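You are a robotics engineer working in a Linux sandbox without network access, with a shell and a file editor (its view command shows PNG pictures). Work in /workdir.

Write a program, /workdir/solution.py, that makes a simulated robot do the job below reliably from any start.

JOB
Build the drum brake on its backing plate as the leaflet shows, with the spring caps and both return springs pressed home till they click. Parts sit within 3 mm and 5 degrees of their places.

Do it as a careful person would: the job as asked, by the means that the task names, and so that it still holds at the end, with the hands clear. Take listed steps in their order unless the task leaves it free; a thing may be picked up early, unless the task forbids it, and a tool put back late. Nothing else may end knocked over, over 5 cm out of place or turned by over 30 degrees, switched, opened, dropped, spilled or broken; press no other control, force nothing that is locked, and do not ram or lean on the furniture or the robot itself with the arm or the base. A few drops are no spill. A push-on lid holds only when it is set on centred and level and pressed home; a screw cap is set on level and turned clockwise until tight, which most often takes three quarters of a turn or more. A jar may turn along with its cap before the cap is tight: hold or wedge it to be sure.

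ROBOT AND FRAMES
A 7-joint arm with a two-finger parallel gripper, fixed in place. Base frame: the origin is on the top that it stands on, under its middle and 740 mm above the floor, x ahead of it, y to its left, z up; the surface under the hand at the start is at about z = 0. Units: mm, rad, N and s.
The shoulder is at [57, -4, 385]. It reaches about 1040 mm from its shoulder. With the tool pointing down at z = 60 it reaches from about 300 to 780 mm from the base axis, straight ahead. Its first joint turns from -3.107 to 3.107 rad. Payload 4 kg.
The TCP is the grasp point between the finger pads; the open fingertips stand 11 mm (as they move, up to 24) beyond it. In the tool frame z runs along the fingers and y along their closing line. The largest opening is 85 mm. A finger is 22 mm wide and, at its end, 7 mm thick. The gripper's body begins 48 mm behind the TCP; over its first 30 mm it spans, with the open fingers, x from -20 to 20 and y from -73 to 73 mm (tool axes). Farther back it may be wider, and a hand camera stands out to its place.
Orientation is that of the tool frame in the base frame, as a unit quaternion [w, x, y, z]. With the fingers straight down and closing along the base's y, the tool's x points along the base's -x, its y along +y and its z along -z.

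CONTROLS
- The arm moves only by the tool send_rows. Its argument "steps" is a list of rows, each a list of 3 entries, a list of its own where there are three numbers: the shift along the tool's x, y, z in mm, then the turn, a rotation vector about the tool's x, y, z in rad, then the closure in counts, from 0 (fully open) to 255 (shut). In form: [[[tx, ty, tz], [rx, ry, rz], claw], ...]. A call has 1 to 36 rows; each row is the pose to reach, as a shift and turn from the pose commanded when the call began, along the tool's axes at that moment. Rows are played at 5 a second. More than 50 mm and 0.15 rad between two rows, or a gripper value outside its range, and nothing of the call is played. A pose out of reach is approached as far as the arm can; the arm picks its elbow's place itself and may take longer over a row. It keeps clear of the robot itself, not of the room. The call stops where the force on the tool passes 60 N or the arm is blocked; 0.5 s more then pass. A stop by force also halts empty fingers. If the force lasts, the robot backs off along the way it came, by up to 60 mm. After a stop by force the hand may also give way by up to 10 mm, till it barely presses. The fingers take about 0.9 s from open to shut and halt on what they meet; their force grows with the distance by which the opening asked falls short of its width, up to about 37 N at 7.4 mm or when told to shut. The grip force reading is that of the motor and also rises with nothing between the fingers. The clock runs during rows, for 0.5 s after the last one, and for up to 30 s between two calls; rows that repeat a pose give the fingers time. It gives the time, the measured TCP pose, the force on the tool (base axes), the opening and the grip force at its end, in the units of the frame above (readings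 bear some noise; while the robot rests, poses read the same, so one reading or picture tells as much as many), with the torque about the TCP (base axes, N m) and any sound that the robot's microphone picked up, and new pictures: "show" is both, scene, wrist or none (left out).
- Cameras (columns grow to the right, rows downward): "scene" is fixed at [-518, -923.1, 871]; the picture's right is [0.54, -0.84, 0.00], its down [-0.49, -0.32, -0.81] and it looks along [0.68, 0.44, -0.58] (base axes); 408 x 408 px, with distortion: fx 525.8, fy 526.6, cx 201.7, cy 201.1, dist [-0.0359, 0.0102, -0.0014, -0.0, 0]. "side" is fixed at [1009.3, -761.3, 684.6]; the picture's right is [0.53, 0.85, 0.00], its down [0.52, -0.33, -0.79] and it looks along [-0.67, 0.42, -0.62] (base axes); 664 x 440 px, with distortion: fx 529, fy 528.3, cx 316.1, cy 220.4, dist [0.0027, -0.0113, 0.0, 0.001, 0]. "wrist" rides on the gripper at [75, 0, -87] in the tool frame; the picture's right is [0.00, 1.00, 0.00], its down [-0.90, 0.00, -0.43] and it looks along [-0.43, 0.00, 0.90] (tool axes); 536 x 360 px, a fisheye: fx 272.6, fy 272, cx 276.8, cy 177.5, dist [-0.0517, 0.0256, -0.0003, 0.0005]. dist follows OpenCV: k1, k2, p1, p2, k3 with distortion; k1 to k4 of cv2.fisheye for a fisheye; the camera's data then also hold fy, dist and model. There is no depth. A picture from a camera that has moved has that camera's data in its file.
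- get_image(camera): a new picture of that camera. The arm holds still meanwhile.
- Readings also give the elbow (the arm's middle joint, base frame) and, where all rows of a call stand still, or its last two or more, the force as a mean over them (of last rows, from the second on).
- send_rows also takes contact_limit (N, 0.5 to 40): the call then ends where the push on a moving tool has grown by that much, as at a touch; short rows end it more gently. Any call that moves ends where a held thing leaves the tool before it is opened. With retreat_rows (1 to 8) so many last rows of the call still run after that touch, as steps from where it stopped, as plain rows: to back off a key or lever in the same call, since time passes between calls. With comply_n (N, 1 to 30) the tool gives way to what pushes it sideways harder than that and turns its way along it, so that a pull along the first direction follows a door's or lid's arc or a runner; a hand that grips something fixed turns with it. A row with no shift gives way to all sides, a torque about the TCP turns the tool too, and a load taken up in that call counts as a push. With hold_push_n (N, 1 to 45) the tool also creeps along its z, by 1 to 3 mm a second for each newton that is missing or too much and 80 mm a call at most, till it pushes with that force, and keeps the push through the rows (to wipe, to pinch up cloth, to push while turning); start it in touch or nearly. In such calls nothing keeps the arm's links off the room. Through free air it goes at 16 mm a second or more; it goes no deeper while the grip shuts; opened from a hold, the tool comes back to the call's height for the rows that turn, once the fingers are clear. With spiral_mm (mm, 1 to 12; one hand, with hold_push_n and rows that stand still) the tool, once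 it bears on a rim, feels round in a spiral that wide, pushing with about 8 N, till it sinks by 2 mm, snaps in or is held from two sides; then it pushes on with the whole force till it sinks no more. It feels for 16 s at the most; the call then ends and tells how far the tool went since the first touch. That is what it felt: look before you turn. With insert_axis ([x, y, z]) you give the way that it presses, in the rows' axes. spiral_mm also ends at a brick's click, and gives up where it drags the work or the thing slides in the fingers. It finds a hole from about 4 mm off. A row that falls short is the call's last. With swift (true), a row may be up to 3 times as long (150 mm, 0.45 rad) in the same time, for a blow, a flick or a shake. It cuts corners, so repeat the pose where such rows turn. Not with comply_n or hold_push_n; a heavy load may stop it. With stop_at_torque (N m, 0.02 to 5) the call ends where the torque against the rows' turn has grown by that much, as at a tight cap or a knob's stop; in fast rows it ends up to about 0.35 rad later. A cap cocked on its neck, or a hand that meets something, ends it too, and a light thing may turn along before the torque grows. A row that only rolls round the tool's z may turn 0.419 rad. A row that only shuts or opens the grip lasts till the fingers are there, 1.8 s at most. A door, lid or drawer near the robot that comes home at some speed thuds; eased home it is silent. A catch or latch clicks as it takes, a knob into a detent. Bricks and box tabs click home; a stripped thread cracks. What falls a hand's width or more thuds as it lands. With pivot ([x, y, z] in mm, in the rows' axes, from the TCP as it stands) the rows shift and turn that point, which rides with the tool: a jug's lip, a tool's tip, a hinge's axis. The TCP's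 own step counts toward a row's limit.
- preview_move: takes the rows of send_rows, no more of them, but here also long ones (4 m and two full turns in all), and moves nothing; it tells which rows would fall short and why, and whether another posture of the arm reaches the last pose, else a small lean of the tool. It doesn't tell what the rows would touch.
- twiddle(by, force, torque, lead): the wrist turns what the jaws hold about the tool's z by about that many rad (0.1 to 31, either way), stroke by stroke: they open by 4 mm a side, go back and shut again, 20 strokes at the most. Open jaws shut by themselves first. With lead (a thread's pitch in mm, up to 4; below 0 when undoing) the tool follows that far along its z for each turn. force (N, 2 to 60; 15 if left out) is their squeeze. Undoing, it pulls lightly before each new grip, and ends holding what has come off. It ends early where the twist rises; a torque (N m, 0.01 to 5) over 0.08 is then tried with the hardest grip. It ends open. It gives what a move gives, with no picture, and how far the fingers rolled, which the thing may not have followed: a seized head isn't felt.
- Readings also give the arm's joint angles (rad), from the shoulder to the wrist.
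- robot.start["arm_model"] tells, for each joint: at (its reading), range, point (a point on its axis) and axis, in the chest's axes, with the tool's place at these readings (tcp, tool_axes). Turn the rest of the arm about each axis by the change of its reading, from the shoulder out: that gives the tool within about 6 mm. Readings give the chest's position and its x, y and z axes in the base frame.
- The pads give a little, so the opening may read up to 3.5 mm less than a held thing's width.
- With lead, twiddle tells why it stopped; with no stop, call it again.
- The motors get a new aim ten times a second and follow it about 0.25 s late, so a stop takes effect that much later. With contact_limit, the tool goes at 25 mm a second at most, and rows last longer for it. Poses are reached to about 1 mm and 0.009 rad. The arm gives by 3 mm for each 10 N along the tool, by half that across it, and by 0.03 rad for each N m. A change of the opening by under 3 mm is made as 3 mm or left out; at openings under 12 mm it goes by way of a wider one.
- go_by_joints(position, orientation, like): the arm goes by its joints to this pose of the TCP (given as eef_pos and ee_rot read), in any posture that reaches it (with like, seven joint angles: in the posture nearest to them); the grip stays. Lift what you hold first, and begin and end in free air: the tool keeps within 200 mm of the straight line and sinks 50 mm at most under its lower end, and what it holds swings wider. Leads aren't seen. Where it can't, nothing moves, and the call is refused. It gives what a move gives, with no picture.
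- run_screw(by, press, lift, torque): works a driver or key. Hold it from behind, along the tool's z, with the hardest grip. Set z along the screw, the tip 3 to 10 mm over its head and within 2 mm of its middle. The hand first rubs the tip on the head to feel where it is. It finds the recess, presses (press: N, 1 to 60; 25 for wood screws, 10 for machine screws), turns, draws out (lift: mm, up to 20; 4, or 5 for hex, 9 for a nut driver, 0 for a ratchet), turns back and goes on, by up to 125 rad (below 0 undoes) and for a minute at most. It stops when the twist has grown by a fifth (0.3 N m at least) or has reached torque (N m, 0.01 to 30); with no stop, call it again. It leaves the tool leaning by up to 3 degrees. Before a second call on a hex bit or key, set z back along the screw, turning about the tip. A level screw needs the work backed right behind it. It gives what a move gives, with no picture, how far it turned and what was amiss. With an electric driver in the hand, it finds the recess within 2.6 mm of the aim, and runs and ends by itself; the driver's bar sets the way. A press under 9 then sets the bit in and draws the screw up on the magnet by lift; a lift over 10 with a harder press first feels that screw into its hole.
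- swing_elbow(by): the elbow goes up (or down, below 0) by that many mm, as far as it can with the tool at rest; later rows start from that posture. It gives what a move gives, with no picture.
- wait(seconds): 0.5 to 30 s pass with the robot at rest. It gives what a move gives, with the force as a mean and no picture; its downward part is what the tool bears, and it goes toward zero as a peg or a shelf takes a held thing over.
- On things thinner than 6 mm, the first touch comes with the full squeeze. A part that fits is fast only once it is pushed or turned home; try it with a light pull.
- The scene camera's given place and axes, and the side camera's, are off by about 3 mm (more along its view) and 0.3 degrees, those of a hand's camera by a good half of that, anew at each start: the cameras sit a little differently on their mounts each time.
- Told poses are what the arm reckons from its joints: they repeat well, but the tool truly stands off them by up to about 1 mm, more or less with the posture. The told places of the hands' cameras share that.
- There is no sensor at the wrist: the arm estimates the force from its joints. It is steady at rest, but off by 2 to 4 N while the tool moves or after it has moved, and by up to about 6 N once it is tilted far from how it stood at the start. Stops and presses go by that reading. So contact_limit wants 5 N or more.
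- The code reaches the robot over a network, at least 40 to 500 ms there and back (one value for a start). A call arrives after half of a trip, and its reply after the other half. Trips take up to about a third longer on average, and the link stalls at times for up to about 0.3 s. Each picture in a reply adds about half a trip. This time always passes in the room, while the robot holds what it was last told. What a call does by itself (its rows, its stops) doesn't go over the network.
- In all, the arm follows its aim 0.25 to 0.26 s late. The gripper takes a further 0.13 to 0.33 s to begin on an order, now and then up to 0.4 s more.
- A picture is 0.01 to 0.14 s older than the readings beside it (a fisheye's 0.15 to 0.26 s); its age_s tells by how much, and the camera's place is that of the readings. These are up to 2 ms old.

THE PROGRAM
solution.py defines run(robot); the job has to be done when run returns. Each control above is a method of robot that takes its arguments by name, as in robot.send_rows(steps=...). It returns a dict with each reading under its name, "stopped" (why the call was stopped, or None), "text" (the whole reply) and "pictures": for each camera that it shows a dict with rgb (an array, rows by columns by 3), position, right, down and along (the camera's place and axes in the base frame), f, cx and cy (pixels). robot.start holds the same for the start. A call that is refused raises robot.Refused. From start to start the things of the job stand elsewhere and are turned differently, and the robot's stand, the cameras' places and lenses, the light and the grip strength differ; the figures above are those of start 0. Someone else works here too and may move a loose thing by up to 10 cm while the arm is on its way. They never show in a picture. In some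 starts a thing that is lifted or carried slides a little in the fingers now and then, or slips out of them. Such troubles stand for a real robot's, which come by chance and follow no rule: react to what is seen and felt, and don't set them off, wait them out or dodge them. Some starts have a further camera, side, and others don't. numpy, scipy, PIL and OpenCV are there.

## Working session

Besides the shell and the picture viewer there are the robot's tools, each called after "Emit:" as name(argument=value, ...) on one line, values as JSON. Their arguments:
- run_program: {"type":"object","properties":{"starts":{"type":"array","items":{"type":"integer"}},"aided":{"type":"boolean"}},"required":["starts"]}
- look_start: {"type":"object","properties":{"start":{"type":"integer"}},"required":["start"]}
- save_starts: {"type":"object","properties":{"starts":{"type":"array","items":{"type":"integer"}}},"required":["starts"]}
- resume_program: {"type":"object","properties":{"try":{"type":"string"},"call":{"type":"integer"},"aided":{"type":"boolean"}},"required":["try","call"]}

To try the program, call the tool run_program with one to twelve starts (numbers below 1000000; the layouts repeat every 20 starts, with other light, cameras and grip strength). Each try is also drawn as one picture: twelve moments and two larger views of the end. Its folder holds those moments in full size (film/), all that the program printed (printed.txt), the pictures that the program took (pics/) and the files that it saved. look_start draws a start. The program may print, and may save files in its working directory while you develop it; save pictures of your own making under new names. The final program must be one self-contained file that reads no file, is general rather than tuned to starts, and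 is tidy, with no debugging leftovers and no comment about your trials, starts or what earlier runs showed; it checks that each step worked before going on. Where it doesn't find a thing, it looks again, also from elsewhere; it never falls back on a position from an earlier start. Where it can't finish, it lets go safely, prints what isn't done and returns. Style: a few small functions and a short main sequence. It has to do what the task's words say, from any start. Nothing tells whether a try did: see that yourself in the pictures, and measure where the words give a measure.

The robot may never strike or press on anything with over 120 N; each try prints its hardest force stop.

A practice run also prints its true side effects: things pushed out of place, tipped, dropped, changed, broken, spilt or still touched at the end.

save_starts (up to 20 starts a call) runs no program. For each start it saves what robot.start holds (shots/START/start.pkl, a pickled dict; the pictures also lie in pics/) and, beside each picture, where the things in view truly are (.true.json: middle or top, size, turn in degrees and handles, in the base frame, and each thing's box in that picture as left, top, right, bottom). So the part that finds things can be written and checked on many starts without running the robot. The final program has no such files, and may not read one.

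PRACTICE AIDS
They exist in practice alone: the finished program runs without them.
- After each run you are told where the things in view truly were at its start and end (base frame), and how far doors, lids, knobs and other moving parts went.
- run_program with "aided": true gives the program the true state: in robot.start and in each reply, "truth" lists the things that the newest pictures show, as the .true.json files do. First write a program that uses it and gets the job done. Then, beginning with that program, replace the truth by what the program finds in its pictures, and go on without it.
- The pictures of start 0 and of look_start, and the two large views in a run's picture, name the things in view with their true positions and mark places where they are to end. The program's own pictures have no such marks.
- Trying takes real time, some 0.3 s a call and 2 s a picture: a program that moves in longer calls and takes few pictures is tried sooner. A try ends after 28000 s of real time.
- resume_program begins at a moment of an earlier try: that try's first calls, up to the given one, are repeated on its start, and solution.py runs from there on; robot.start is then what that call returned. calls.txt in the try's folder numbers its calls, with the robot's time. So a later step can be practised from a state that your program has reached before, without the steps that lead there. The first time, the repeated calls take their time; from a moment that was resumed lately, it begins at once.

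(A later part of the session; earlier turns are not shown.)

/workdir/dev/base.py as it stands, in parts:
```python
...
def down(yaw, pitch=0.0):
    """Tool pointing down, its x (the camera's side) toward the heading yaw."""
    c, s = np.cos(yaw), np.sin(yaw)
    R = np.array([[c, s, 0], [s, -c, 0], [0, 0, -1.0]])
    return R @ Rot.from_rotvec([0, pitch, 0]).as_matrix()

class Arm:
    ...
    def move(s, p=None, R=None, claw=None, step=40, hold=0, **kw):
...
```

View /workdir/pics/a1.png

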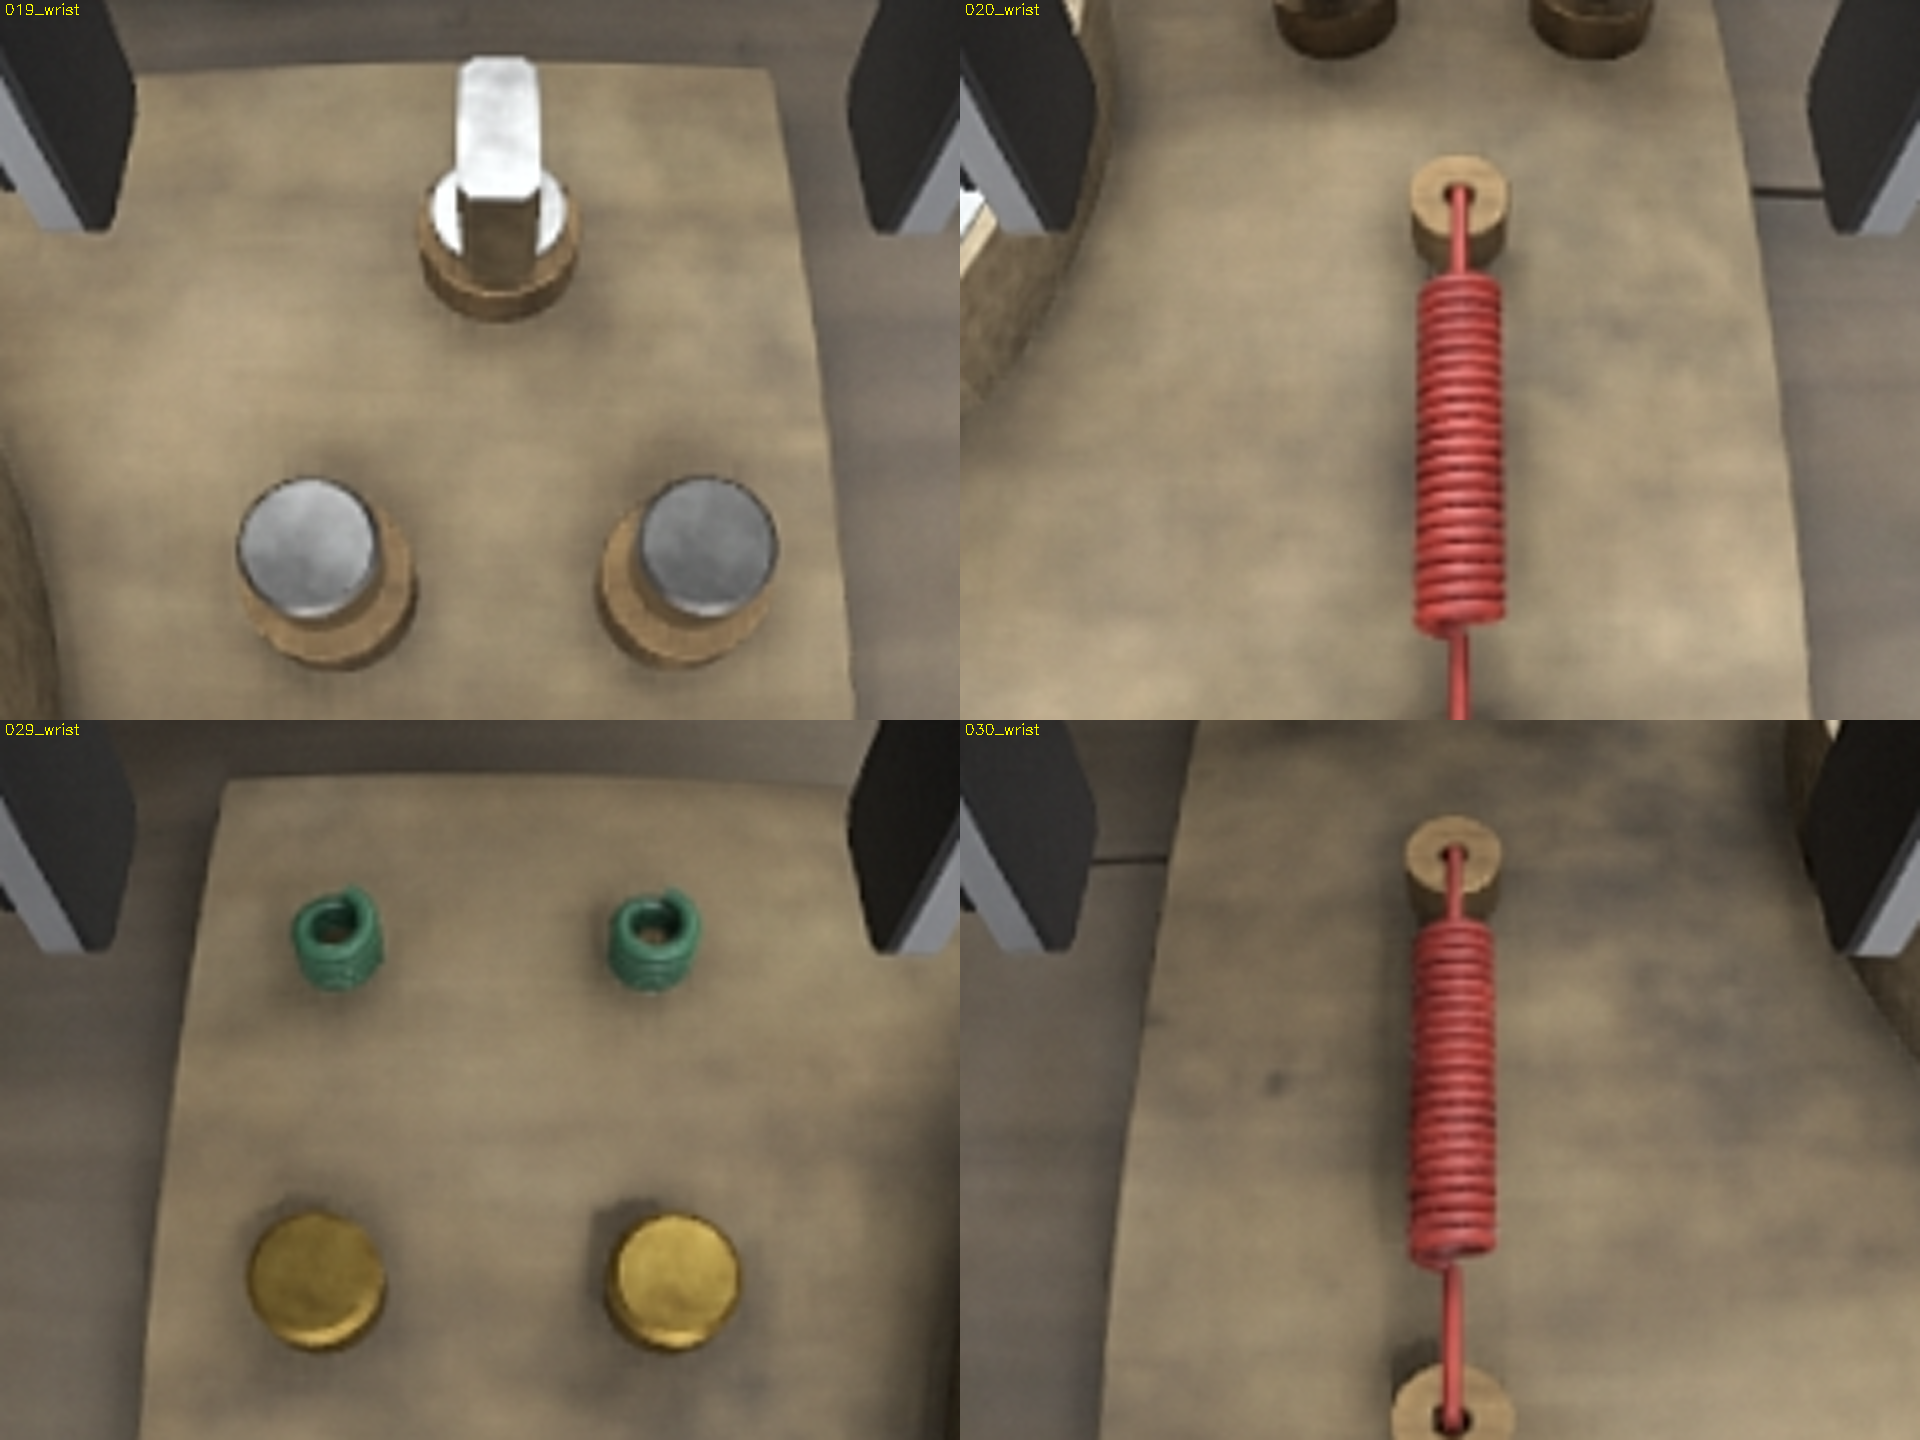

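View /workdir/pics/a2.png

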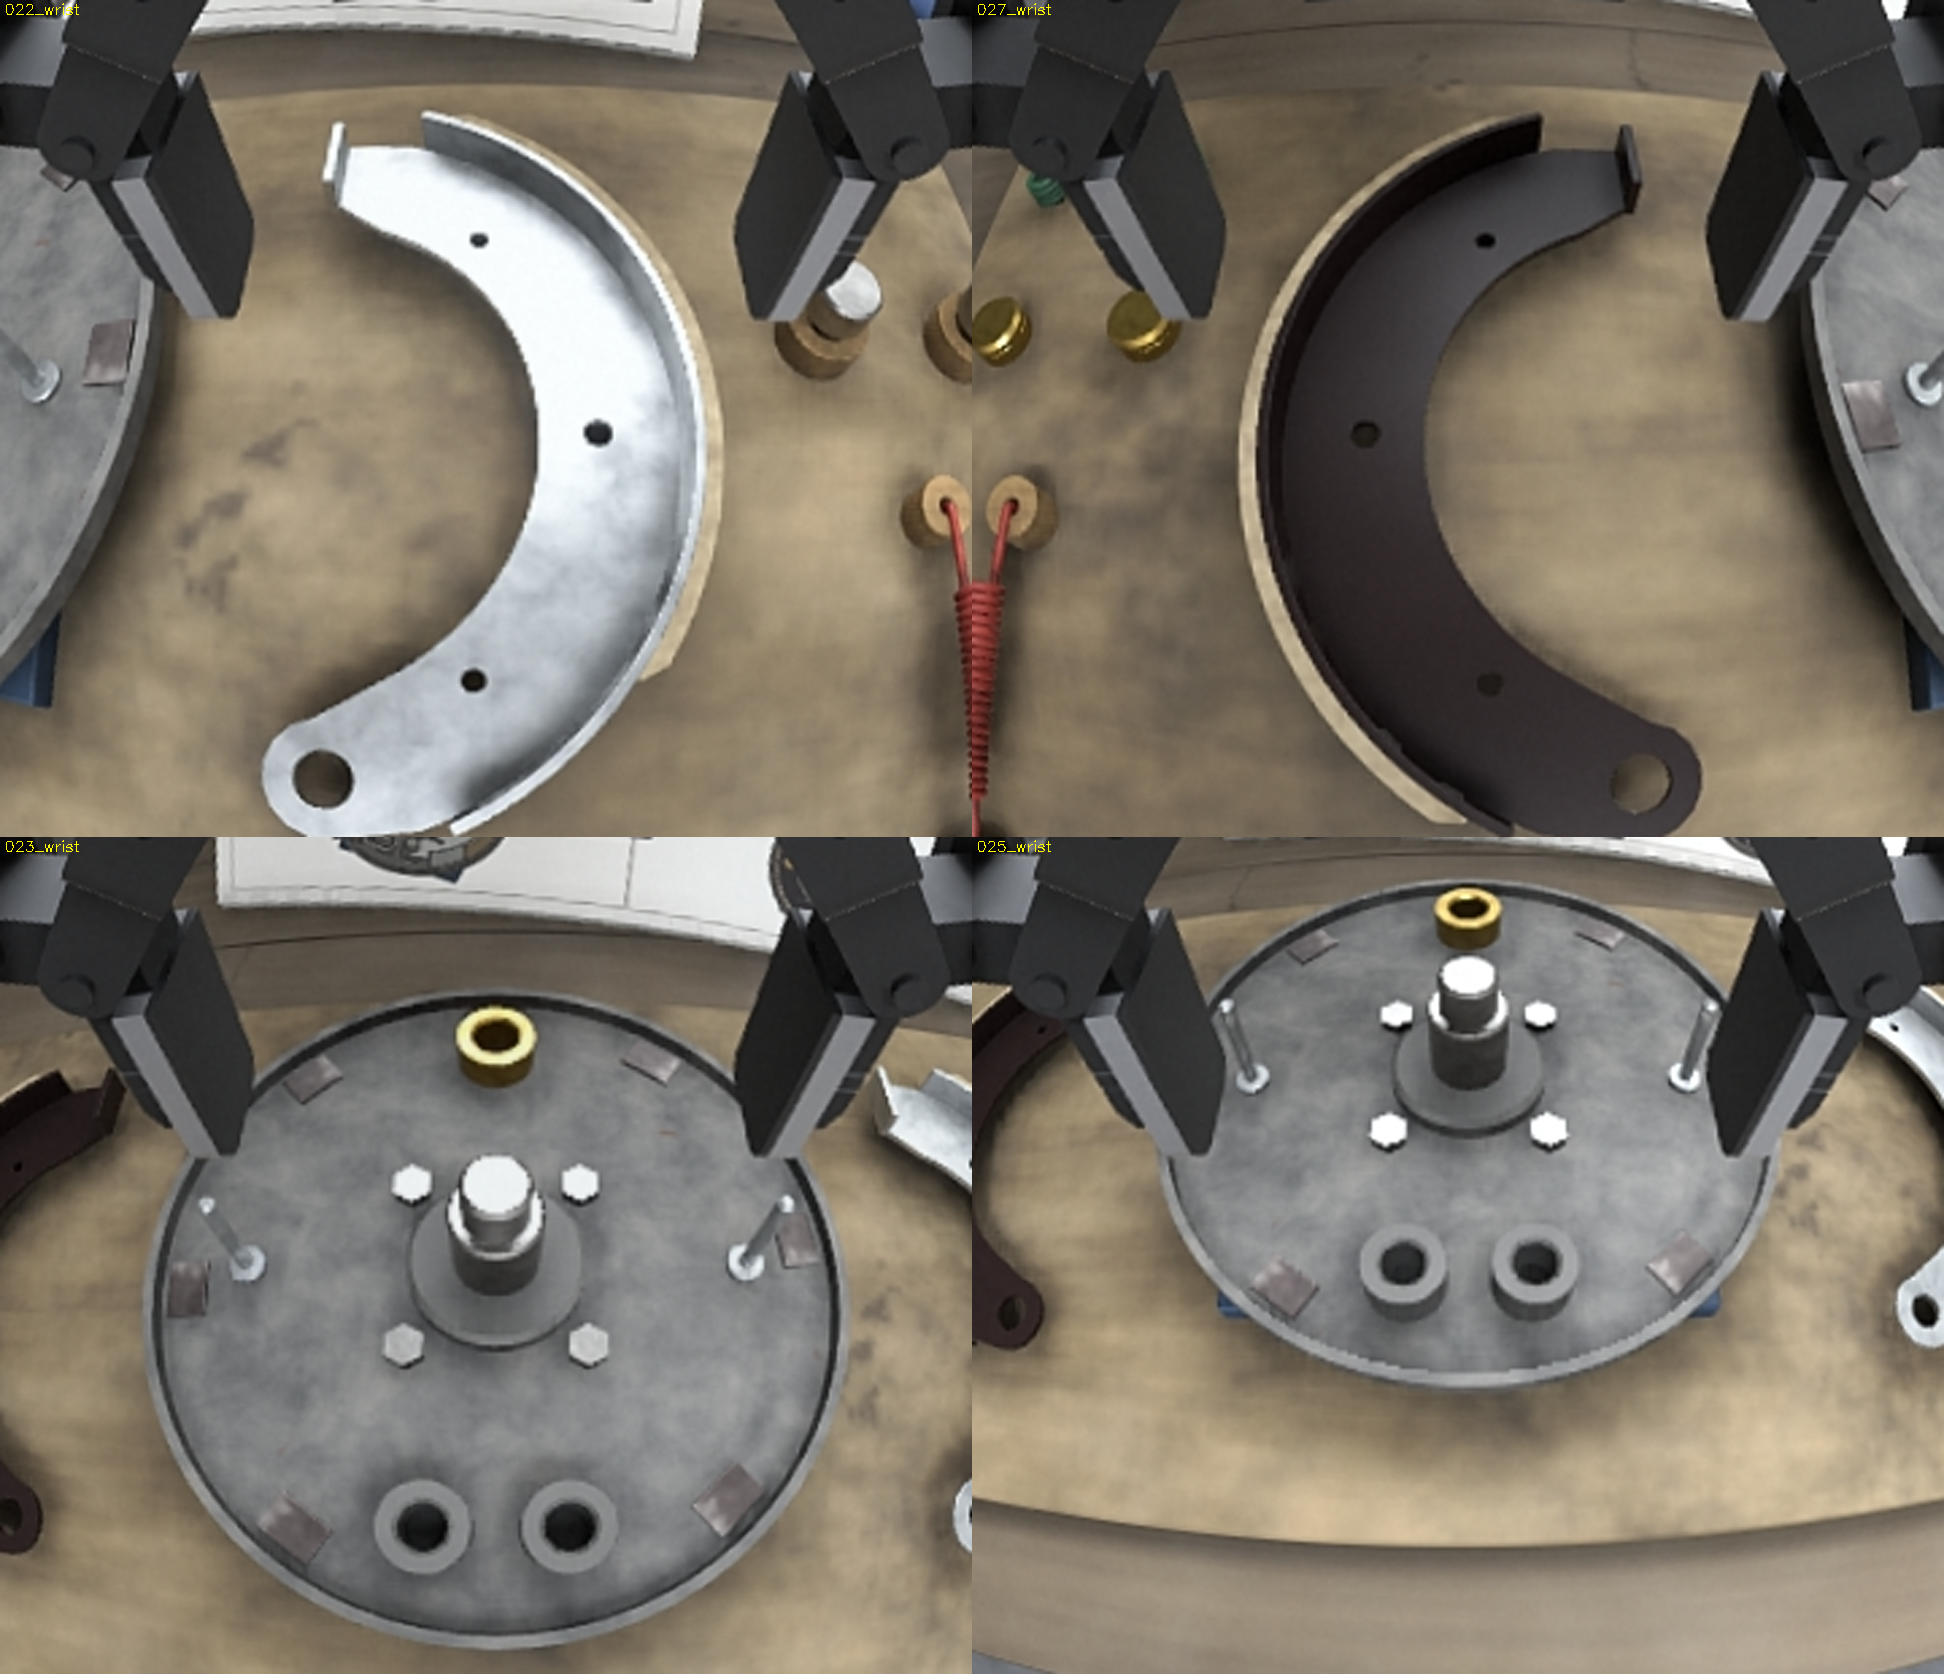

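```bash
cd /workdir; cat > dev/e2.py <<'EOF'
import pickle
def run(robot):
    a = Arm(robot); log = []
    def shot(t, dist, yaw, elev, tag):
        yaw = np.radians(yaw); elev = np.radians(elev); t = np.array(t, float)
        cam = t + dist*np.array([np.sin(elev)*np.cos(yaw), np.sin(elev)*np.sin(yaw), np.cos(elev)])
        R = down(yaw, -(elev - 0.4428))
        p = cam - R @ np.array([75, 0, -87.])
        r = a.move(p, R, hold=3, show='wrist')
        log.append((tag, r))
        print(tag, np.round(p), np.round(np.array(r['eef_pos'])-p,1), r['stopped'], r['joint angles'])
    def up(): a.move(a.p + [0, 0, 70])
    a.move([400, -400, 300], down(-np.pi/2))
    P = [370, -345, 45]
    for yaw in (-90, -135, -180, -135, -45, 0, 45, 90):
        shot(P, 215, yaw, 15, 'plate')
    a.move([370, -345, 200], down(0)); a.move([370, -345, 200], down(-np.pi/2))
    shot([370, -400, 45], 170, -90, 45, 'plate low')
    shot([370, -400, 45], 170, -90, 70, 'plate low'); up()
    shot([290, -345, 55], 170, -120, 60, 'plate low'); up()
    for t, nm in (([179, -352, 27], 'lead'), ([561, -352, 27], 'trail')):
        for yaw in (-150, -90, -30, 30):
            shot(t, 185, yaw, 15, nm)
        a.move(np.array(t)+[0,0,150], down(-np.pi/2))
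        shot(np.array(t)+[0,-40,0], 170, -90, 60, nm+' low'); up()
    for yaw, el in ((-90, 15), (-150, 25), (-150, 60), (-180, 60)):
        shot([675, -290, 30], 160, yaw, el, 'cam pins')
    up()
    shot([675, -422, 25], 160, -180, 65, 'ret'); up(); up()
    a.move([300, -400, 200], down(-np.pi/2))
    for yaw, el in ((-90, 15), (-90, 60), (-150, 40)):
        shot([64, -295, 20], 150, yaw, el, 'small'); up()
    shot([65, -422, 25], 150, -180, 70, 'ret'); up()
    shot([65, -422, 25], 160, -90, 10, 'ret'); up()
    for c in (60, 120, 180, 200, 220, 255):
        r = a.move(claw=c, hold=5, show='wrist'); log.append(('claw', r)); print(c, r['finger_gap'], r['gripper_force'])
    pickle.dump(log, open('survey.pkl', 'wb'))
    print(r['text'])
EOF
cat dev/base.py dev/e2.py > solution.py
```

```text
(no output)
```

Emit:
run_program(starts=[9])

```text
start 9: the program ran to its end; ended at 146 s after 55 calls; force stops 0; side effects: none; picture: runs/004_start9/film.png
truly, at the start (base frame, mm): brake cam middle [675.0, -260.0, 30.0], turned 0.0 degrees; leading brakeshoe middle [179.0, -352.0, 27.0], turned 0.0 degrees; anchor pin middle [650.0, -320.0, 26.0], turned 0.0 degrees; steady spring middle [90.0, -260.0, 20.0], turned 0.0 degrees; trailing brakeshoe middle [560.0, -353.0, 27.0], turned 0.0 degrees; anchor pin middle [702.0, -320.0, 26.0], turned 0.0 degrees; steady spring middle [38.0, -260.0, 20.0], turned 0.0 degrees; spring cap middle [90.0, -317.0, 17.0], turned 0.0 degrees; return spring middle [65.0, -422.0, 25.0], turned 90.0 degrees; spring cap middle [38.0, -317.0, 17.0], turned 0.0 degrees; return spring middle [675.0, -422.0, 25.0], turned 90.0 degrees; backing plate middle [370.0, -345.0, 47.0], turned 0.0 degrees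; brake board middle [370.0, -355.0, 12.0], turned 0.0 degrees; brake leaflet middle [445.0, -57.0, 133.0], turned -8.0 degrees
truly, at the end (base frame, mm): brake cam middle [675.0, -260.0, 30.0], turned 0.0 degrees; leading brakeshoe middle [179.0, -352.0, 27.0], turned 0.0 degrees; anchor pin middle [650.0, -320.0, 26.0], turned 0.0 degrees; steady spring middle [90.0, -260.0, 20.0], turned 0.0 degrees; trailing brakeshoe middle [560.0, -353.0, 27.0], turned 0.0 degrees; anchor pin middle [702.0, -320.0, 26.0], turned 0.0 degrees; steady spring middle [38.0, -260.0, 20.0], turned 0.0 degrees; spring cap middle [90.0, -317.0, 17.0], turned 0.0 degrees; return spring middle [65.0, -422.0, 25.0], turned 90.0 degrees; spring cap middle [38.0, -317.0, 17.0], turned 0.0 degrees; return spring middle [675.0, -422.0, 25.0], turned 90.0 degrees; backing plate middle [370.0, -345.0, 47.0], turned 0.0 degrees; brake board middle [370.0, -355.0, 12.0], turned 0.0 degrees
5, 2.147, 0.077, 0.309, -1.607]
lead [ 179. -342.  107.] [-0.6  0.3  0.1] None [-1.103, 0.646, 0.103, 2.318, 0.574, 0.014, -0.963]
lead [ 170. -347.  107.] [ 0.2 -0.4 -1.1] None [-1.763, 0.744, -0.527, 2.248, 1.141, 0.234, -0.262]
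lead [ 170. -357.  107.] [-0.2  0.4  1. ] None [-2.061, 1.037, -1.025, 2.028, 1.033, 0.782, 0.965]
lead low [ 179. -428.   83.] [-0.8  0.5 -0.4] None [-1.618, 1.237, -0.536, 1.152, 0.333, 1.445, -0.454]
trail [ 570. -347.  107.] [-0.6  1.5 -1.2] None [-0.548, 1.107, -0.07, 1.014, 0.241, 1.133, -2.215]
trail [ 561. -342.  107.] [ 0.1 -0.5 -0.4] None [-0.665, 0.99, -0.271, 1.342, 0.539, 0.805, -1.421]
trail [ 552. -347.  107.] [0.1 0.4 0.3] None [-0.951, 1.016, -0.602, 1.466, 0.787, 0.71, -0.473]
trail [ 552. -357.  107.] [-0.2 -0.6  0.1] None [-1.134, 1.208, -0.946, 1.279, 0.867, 0.993, 0.693]
trail low [ 561. -428.   83.] [ 0.  20.4 25.6] None [-0.833, 1.557, -0.552, 0.049, 0.241, 1.854, -0.805]
cam pins [ 675. -273.   85.] [ 0.3 -0.9  0. ] None [-0.508, 1.208, -0.442, 0.944, 0.677, 1.07, -1.562]
cam pins [ 681. -287.   88.] [-0.1 -0.1 -0.6] None [-0.538, 1.265, -0.358, 0.737, 0.377, 1.189, -2.339]
cam pins [ 651. -304.   81.] [-0.3  0.4  0.1] None [-1.089, 1.274, -0.766, 1.281, 0.243, 0.569, -1.948]
cam pins [ 648. -290.   81.] [ 0.  -0.7 -0.3] None [-0.895, 1.072, -0.461, 1.632, -0.002, 0.023, -2.384]
ret [ 643. -422.   73.] [ 0.4 -0.9 -0.4] None [-1.159, 1.262, -0.654, 1.333, 0.126, 0.23, -2.203]
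small [  64. -276.   66.] [ 18.4 -10.7  10.4] None [-2.159, 1.114, -1.019, 2.525, 1.932, 0.942, -1.986]
small [  64. -314.   66.] [ 0.5 -0.2  0.1] None [-2.128, 1.353, -1.023, 1.669, 0.869, 1.396, -0.805]
small [  62. -296.   70.] [ 0.2 -0.3  0. ] None [-2.302, 0.995, -0.78, 2.194, 0.995, 0.534, -1.834]
ret [  39. -422.   67.] [-0.3  0.4 -0.9] None [-2.663, 1.447, -1.035, 1.662, 0.522, 0.85, -1.489]
ret [  65. -401.   79.] [ 0.8  0.1 -0.2] None [-2.159, 1.011, -0.867, 2.267, 1.901, 0.705, -1.749]
60 65.3 0.2
120 45.1 0.0
180 25.3 0.1
200 18.2 0.2
220 11.2 0.0
255 0.0 26.9
time: 145.6
eef_pos: [66.3, -400.5, 148.1]
ee_rot: [-0.092, -0.701, 0.701, -0.096]
contact_force: [-1.2, -0.3, -1.6]
mean force: [-1.24, -0.31, -1.77]
torque: [0.12, -0.2, 0.03]
finger_gap: 0.0
gripper_force: 26.9
joint angles: [-2.232, 0.819, -0.984, 2.246, 1.541, 0.656, -1.464]
elbow: [-132.9, -234.1, 676.0]
joints allow a turn about the tool's z of: [1.571, -4.538]
chest position: [-0.0, -0.1, 384.9]
chest axes: [[1.0, 0.0, 0.0], [0.0, 1.0, 0.0], [0.0, 0.0, 1.0]]
```

```bash
cd /workdir; cp runs/004_start9/survey.pkl dev/ 2>/dev/null || find runs/004_start9 -name "*.pkl"; head -14 runs/004_start9/printed.txt; cat > dev/geo.py <<'EOF'
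import numpy as np, cv2, pickle
from scipy.spatial.transform import Rotation as Rot
def rot_of(q): return Rot.from_quat([q[1], q[2], q[3], q[0]]).as_matrix()
def project(pic, P):
    A = np.array([pic['right'], pic['down'], pic['along']], float)
    c = (np.asarray(P, float) - pic['position']) @ A.T
    k = pic['dist']
    if pic['model'] == 'fisheye':
        r = np.hypot(c[..., 0], c[..., 1]) + 1e-9; t = np.arctan2(r, c[..., 2]); t2 = t*t
        s = t*(1 + t2*(k[0] + t2*(k[1] + t2*(k[2] + t2*k[3]))))/r
        x, y = c[..., 0]*s, c[..., 1]*s
    else:
        a, b = c[..., 0]/c[..., 2], c[..., 1]/c[..., 2]; r2 = a*a + b*b
        s = 1 + r2*(k[0] + r2*(k[1] + r2*k[4]))
        x = a*s + 2*k[2]*a*b + k[3]*(r2 + 2*a*a); y = b*s + k[2]*(r2 + 2*b*b) + 2*k[3]*a*b
    return np.stack([pic['cx'] + pic['f']*x, pic['cy'] + pic['fy']*y], -1)
def ortho(pic, c, z, half, res):
    n = int(half/res); g = np.arange(-n, n+1)*res
    X, Y = np.meshgrid(c[0]+g, c[1]-g)
    uv = project(pic, np.stack([X, Y, np.full_like(X, z)], -1)).astype(np.float32)
    return cv2.remap(pic['rgb'], uv[..., 0], uv[..., 1], cv2.INTER_CUBIC)
def tile(ims, cols):
    h=max(i.shape[0] for i in ims); w=max(i.shape[1] for i in ims)
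    ims=[cv2.copyMakeBorder(i,0,h-i.shape[0],0,w-i.shape[1],0) for i in ims]
    while len(ims)%cols: ims.append(np.zeros_like(ims[0]))
    return np.vstack([np.hstack(ims[i:i+cols]) for i in range(0,len(ims),cols)])
def save(f, rgb): cv2.imwrite(f, np.ascontiguousarray(rgb[..., ::-1]))
def crop(pic, P, half, s, rot=True):
    u, v = np.round(project(pic, P)).astype(int)
    im = cv2.getRectSubPix(pic['rgb'], (2*half[0]+1, 2*half[1]+1), (float(u), float(v)))
    im = cv2.resize(im, None, fx=s, fy=s, interpolation=cv2.INTER_CUBIC)
    return im[::-1, ::-1].copy() if rot else im
EOF
python3 -c "
import sys;sys.path.insert(0,'dev')
from geo import *
L=pickle.load(open('dev/survey.pkl','rb'))
for i,(t,r) in enumerate(L):
    p=r['pictures']['wrist']; R=rot_of(r['ee_rot'])
    print(i,t,np.round(R.T@(p['position']-r['eef_pos']),2), np.round(R.T@p['along'],4), np.round(R.T@p['right'],4),p['age_s'])
W=lambda i:L[i][1]['pictures']['wrist']
save('pics/a1.png',tile([crop(W(9),[370,-380,50],(130,80),3.5),crop(W(10),[300,-345,50],(130,80),3.5),crop(W(15),[179,-372,27],(130,80),3.5),crop(W(20),[561,-372,27],(130,80),3.5)],2))
save('pics/a2.png',tile([crop(W(23),[675,-290,30],(95,60),5),crop(W(24),[675,-290,30],(95,60),5),crop(W(27),[64,-295,20],(95,60),5),crop(W(29),[65,-422,27],(95,60),5)],2))
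"
```

```text
plate [ 370. -343.  154.] [ 0.   0.7 -0.2] None [-0.817, 0.646, -0.093, 1.922, 0.394, 0.489, -1.162]
plate [ 372. -343.  154.] [ 0.2 -0.1  0. ] None [-0.628, 0.702, 0.129, 1.782, 0.161, 0.679, -1.758]
plate [ 372. -345.  154.] [-0.5 -0.3  0.1] None [-0.571, 0.773, 0.293, 1.641, -0.089, 0.878, -2.283]
plate [ 372. -343.  154.] [-0.1  0.1  0.1] None [-0.644, 0.702, 0.115, 1.777, 0.162, 0.686, -1.751]
plate [ 368. -343.  154.] [0.3 0.1 0.1] None [-1.124, 0.663, -0.396, 1.976, 0.609, 0.419, -0.506]
plate [ 368. -345.  154.] [-0.   0.4  0.4] None [-1.447, 0.813, -0.782, 1.89, 0.744, 0.611, 0.269]
plate [ 368. -347.  154.] [ 0.  -0.2 -0.9] None [-1.55, 1.009, -1.031, 1.728, 0.824, 0.934, 1.028]
plate [ 370. -347.  154.] [-0.1  0.2  0.7] None [-1.508, 1.136, -1.171, 1.595, 0.922, 1.216, 1.724]
plate low [ 370. -420.  108.] [-0.9 -0.6  0.2] None [-1.257, 1.101, -0.466, 1.192, 0.236, 1.203, -0.712]
plate low [ 370. -445.   94.] [ 0.   1.6 -0.1] None [-1.169, 1.607, -0.48, 0.178, 0.106, 2.056, -0.552]
plate low [ 272. -376.  111.] [-0.8 -0.6 -1.2] None [-1.564, 1.042, -0.387, 1.485, -0.106, 1.089, -0.738]
lead [ 188. -347.  107.] [ 0.1 -0.2  0.2] None [-0.888, 0.695, 0.25, 2.147, 0.077, 0.309, -1.607]
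lead [ 179. -342.  107.] [-0.6  0.3  0.1] None [-1.103, 0.646, 0.103, 2.318, 0.574, 0.014, -0.963]
lead [ 170. -347.  107.] [ 0.2 -0.4 -1.1] None [-1.763, 0.744, -0.527, 2.248, 1.141, 0.234, -0.262]
0 plate [ 75.03   0.15 -87.12] [-4.301e-01 -5.000e-04  9.028e-01] [-2.4e-03  1.0e+00 -6.0e-04] 0.216
1 plate [ 74.94  -0.31 -87.46] [-0.4287 -0.001   0.9034] [-1.5e-03  1.0e+00  4.0e-04] 0.229
2 plate [ 74.71  -0.26 -87.61] [-4.288e-01  4.000e-04  9.034e-01] [-1.e-04  1.e+00 -5.e-04] 0.209
3 plate [ 74.89  -0.27 -87.37] [-0.4287 -0.0012  0.9034] [-9.e-04  1.e+00  8.e-04] 0.202
4 plate [ 74.98  -0.29 -87.2 ] [-0.4302  0.0023  0.9026] [ 3.0e-04  1.0e+00 -2.4e-03] 0.206
5 plate [ 7.534e+01 -1.000e-02 -8.711e+01] [-4.306e-01  2.000e-04  9.025e-01] [-5.e-04  1.e+00 -5.e-04] 0.213
6 plate [ 75.21   0.1  -87.54] [-4.312e-01  3.000e-04  9.023e-01] [-1.2e-03  1.0e+00 -9.0e-04] 0.216
7 plate [ 7.486e+01  2.000e-02 -8.691e+01] [-4.314e-01 -6.000e-04  9.022e-01] [-1.1e-03  1.0e+00  1.0e-04] 0.219
8 plate low [ 75.07  -0.13 -87.19] [-4.292e-01 -3.000e-04  9.033e-01] [-7.e-04  1.e+00  0.e+00] 0.204
9 plate low [ 7.535e+01  4.000e-02 -8.731e+01] [-0.4302 -0.0021  0.9027] [-6.e-04  1.e+00  2.e-03] 0.22
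10 plate low [ 7.496e+01  8.000e-02 -8.744e+01] [-0.4311 -0.0017  0.9024] [2.0000e-04 1.0001e+00 1.8000e-03] 0.224
11 lead [ 75.1    0.26 -87.33] [-0.4287 -0.0016  0.9035] [-2.5e-03  1.0e+00  4.0e-04] 0.227
12 lead [ 75.08   0.13 -87.11] [-4.314e-01 -3.000e-04  9.021e-01] [-1.8e-03  1.0e+00 -5.0e-04] 0.198
13 lead [ 7.514e+01  4.000e-02 -8.726e+01] [-4.295e-01  2.000e-04  9.031e-01] [ 0.e+00  1.e+00 -1.e-04] 0.226
14 lead [ 75.12  -0.26 -87.14] [-4.315e-01  7.000e-04  9.021e-01] [-0.0013  1.     -0.0014] 0.22
15 lead low [ 75.12   0.1  -87.33] [-0.4298 -0.0013  0.9029] [-7.0e-04  1.0e+00  1.1e-03] 0.2
16 trail [ 7.528e+01 -7.000e-02 -8.724e+01] [-0.4302 -0.001   0.9027] [-1.9e-03  1.0e+00  1.0e-04] 0.215
17 trail [ 75.32  -0.17 -87.42] [-4.293e-01  2.000e-04  9.031e-01] [-5.e-04  1.e+00 -4.e-04] 0.223
18 trail [ 7.503e+01 -3.000e-02 -8.705e+01] [-0.4306  0.0018  0.9026] [-9.0e-04  1.0e+00 -2.4e-03] 0.228
19 trail [ 75.21   0.14 -87.18] [-4.304e-01 -9.000e-04  9.026e-01] [-2.4e-03  1.0e+00 -2.0e-04] 0.199
20 trail low [ 75.21  -0.36 -87.02] [-0.4316 -0.0011  0.902 ] [-2.2e-03  1.0e+00  2.0e-04] 0.224
21 cam pins [ 75.16   0.24 -86.96] [-0.4291 -0.0013  0.9034] [-1.3e-03  1.0e+00  8.0e-04] 0.226
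22 cam pins [ 7.492e+01  6.000e-02 -8.729e+01] [-0.429  -0.0017  0.9033] [-2.e-03  1.e+00  9.e-04] 0.227
23 cam pins [ 7.535e+01 -1.000e-02 -8.710e+01] [-0.4314 -0.0021  0.9021] [-0.0013  1.      0.0018] 0.209
24 cam pins [ 74.94   0.22 -87.42] [-0.4306 -0.004   0.9026] [-0.0025  1.      0.0033] 0.224
25 ret [ 75.07  -0.1  -87.1 ] [-4.292e-01 -8.000e-04  9.032e-01] [-5.e-04  1.e+00  7.e-04] 0.22
26 small [ 7.500e+01  7.000e-02 -8.699e+01] [-4.299e-01 -6.000e-04  9.029e-01] [-1.1e-03  1.0e+00  2.0e-04] 0.199
27 small [ 74.98  -0.16 -86.93] [-4.290e-01 -2.000e-04  9.033e-01] [-7.e-04  1.e+00 -2.e-04] 0.213
28 small [ 7.491e+01 -7.000e-02 -8.723e+01] [-0.4303 -0.0014  0.9027] [-2.6e-03  1.0e+00  3.0e-04] 0.212
29 ret [ 75.39  -0.   -87.31] [-0.431  -0.0015  0.9024] [-1.0e-04  1.0e+00  1.8e-03] 0.21
30 ret [ 75.07   0.   -87.12] [-0.4306 -0.0013  0.9026] [-8.0e-04  1.0e+00  1.1e-03] 0.2
31 claw [ 75.17   0.   -87.1 ] [-0.4304 -0.0016  0.9026] [-9.0e-04  1.0e+00  1.3e-03] 0.217
32 claw [ 75.19   0.1  -87.19] [-0.4305 -0.0016  0.9026] [-0.001   1.      0.0013] 0.21
33 claw [ 7.503e+01 -5.000e-02 -8.722e+01] [-4.290e-01 -7.000e-04  9.033e-01] [-2.2e-03  1.0e+00 -3.0e-04] 0.203
34 claw [ 7.512e+01 -5.000e-02 -8.719e+01] [-4.290e-01 -7.000e-04  9.033e-01] [-2.2e-03  1.0e+00 -3.0e-04] 0.219
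35 claw [ 7.515e+01 -5.000e-02 -8.729e+01] [-4.290e-01 -8.000e-04  9.033e-01] [-2.2e-03  1.0e+00 -2.0e-04] 0.211
36 claw [ 7.503e+01 -5.000e-02 -8.722e+01] [-4.291e-01 -8.000e-04  9.033e-01] [-2.2e-03  1.0e+00 -2.0e-04] 0.201
```

View /workdir/pics/a1.png

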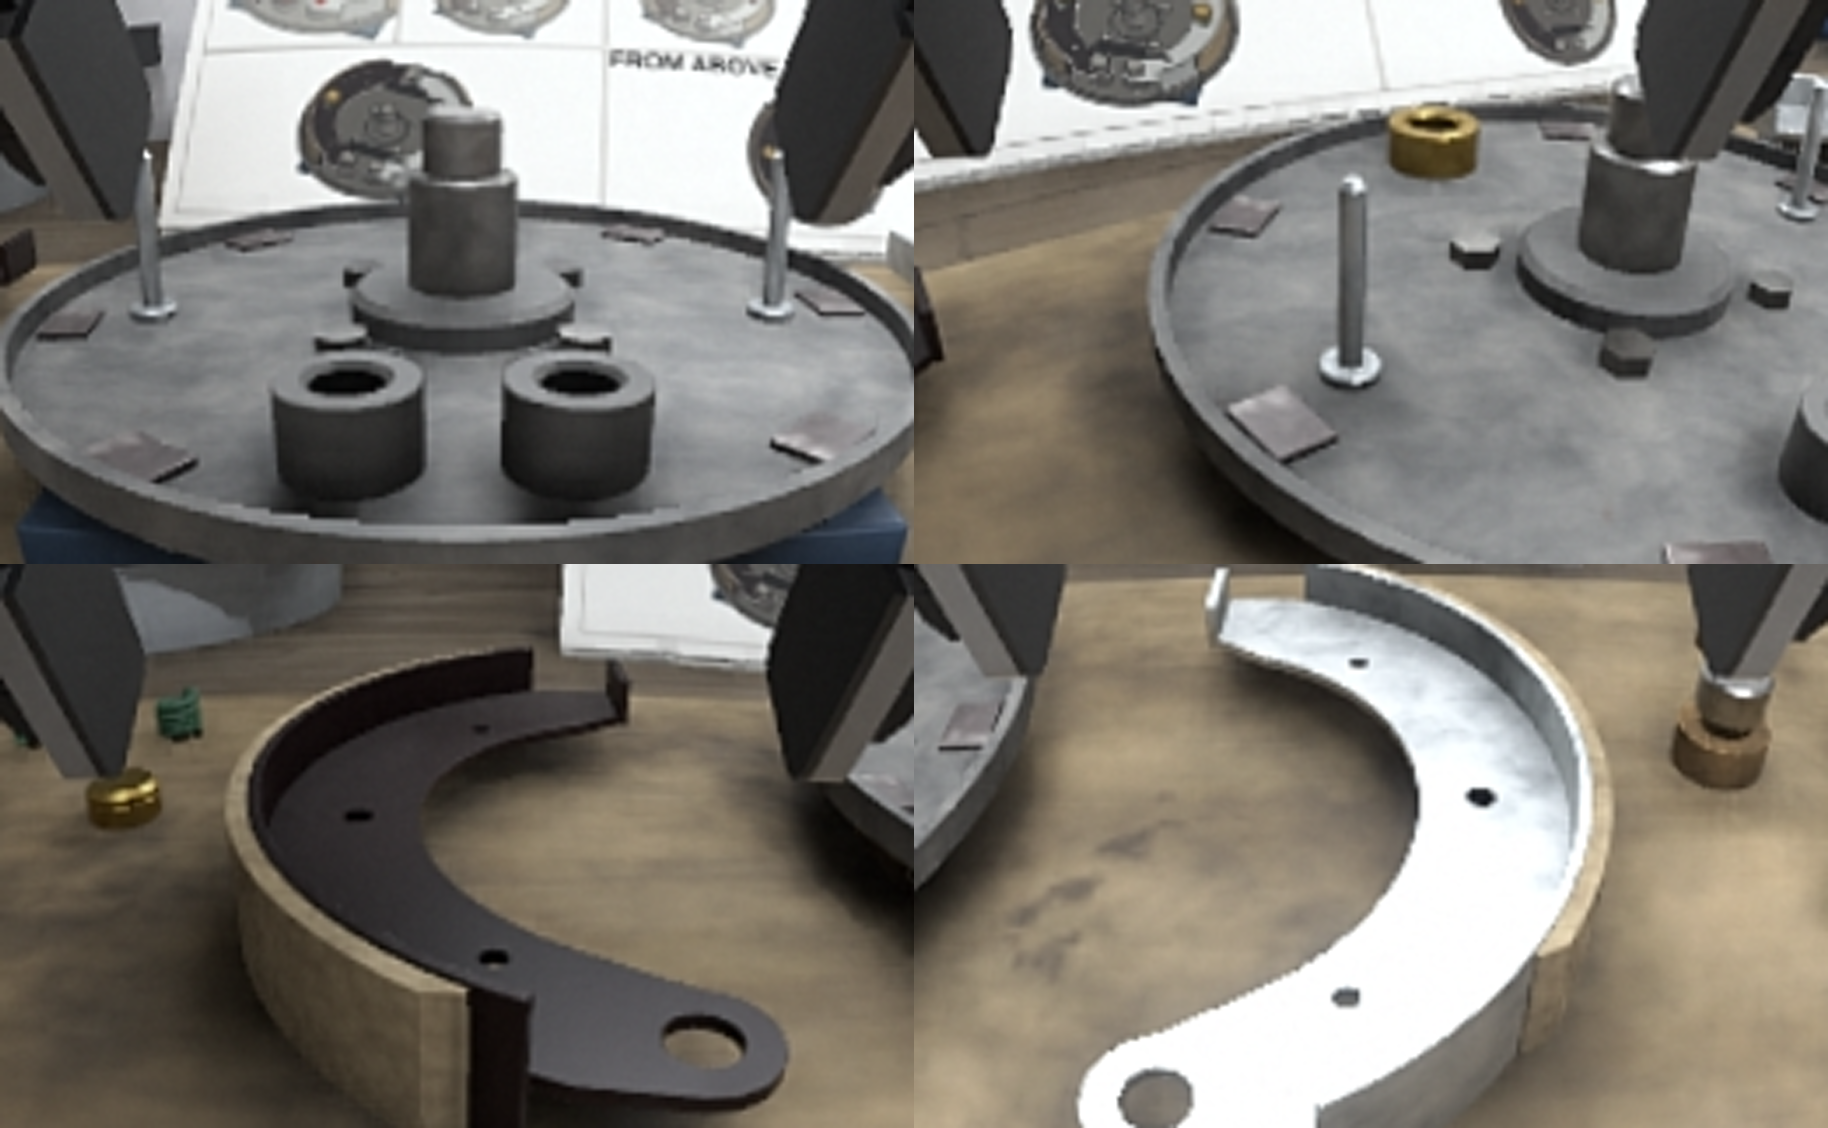

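View /workdir/pics/a2.png

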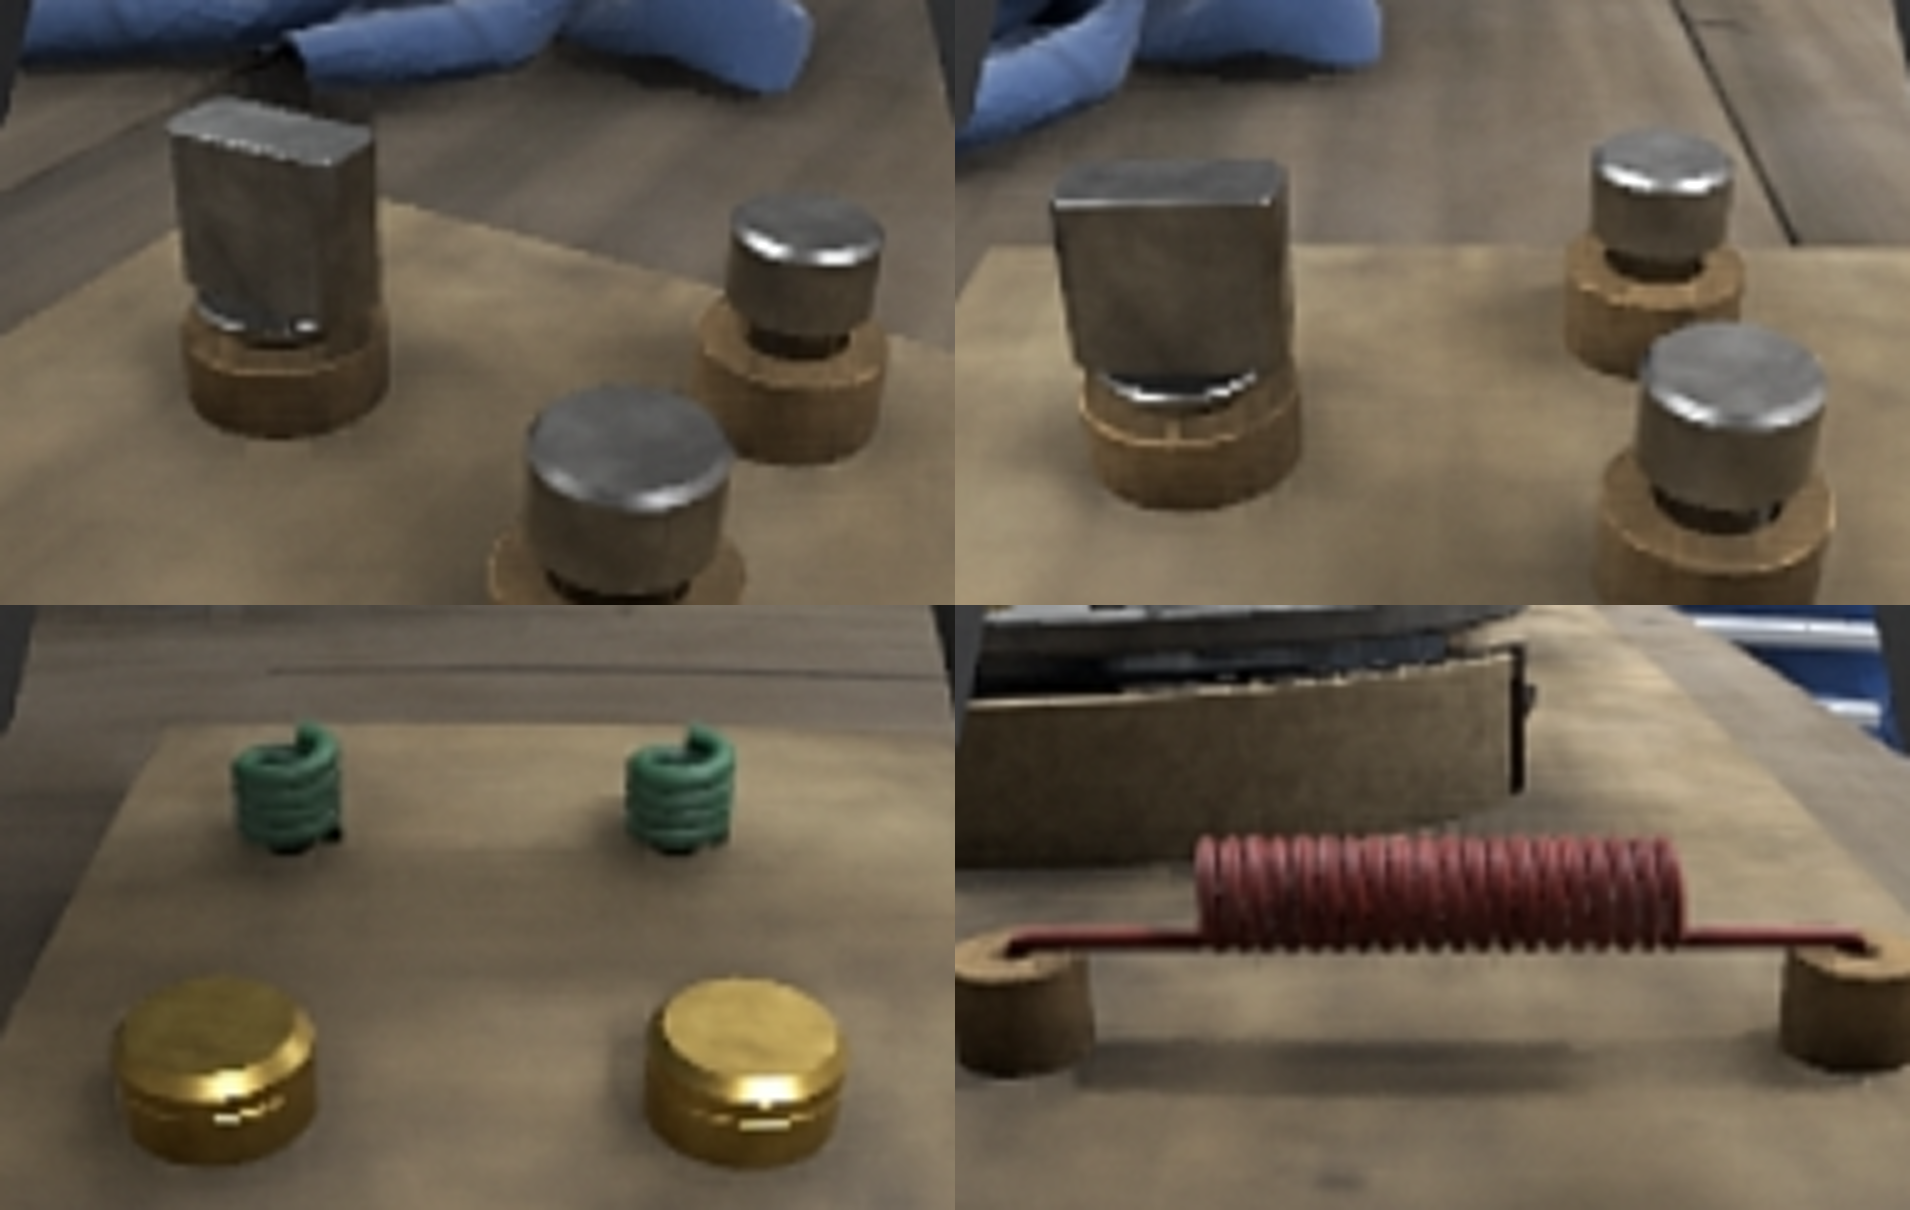

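```bash
cd /workdir; cat >> dev/geo.py <<'EOF'
def gridded(pic, c, z, half, res, step=10, gain=1.0):
    im = np.clip(ortho(pic, c, z, half, res)*gain,0,255).astype(np.uint8); n = int(half/res)
    o = im.copy()
    for g in np.arange(-(half//step)*step, half+1, step):
        k = int(round(n + g/res))
        cv2.line(o, (k, 0), (k, 2*n), (0, 255, 255), 1); cv2.line(o, (0, k), (2*n, k), (0, 255, 255), 1)
    im = cv2.addWeighted(im, .75, o, .25, 0)
    for g in np.arange(-(half//step)*step, half+1, step):
        k = int(round(n + g/res))
        cv2.putText(im, '%d' % g, (k-8, 10), 0, .35, (255, 255, 0)); cv2.putText(im, '%d' % -g, (0, k+3), 0, .35, (255, 255, 0))
    return im
EOF
python3 -c "
import sys;sys.path.insert(0,'dev')
from geo import *
L=pickle.load(open('dev/survey.pkl','rb'))
W=lambda i:L[i][1]['pictures']['wrist']
save('pics/a1.png',tile([gridded(W(0),[370,-345],44,115,0.25),gridded(W(17),[510,-352],29,115,0.25)],2))
"
```

```text
(no output)
```

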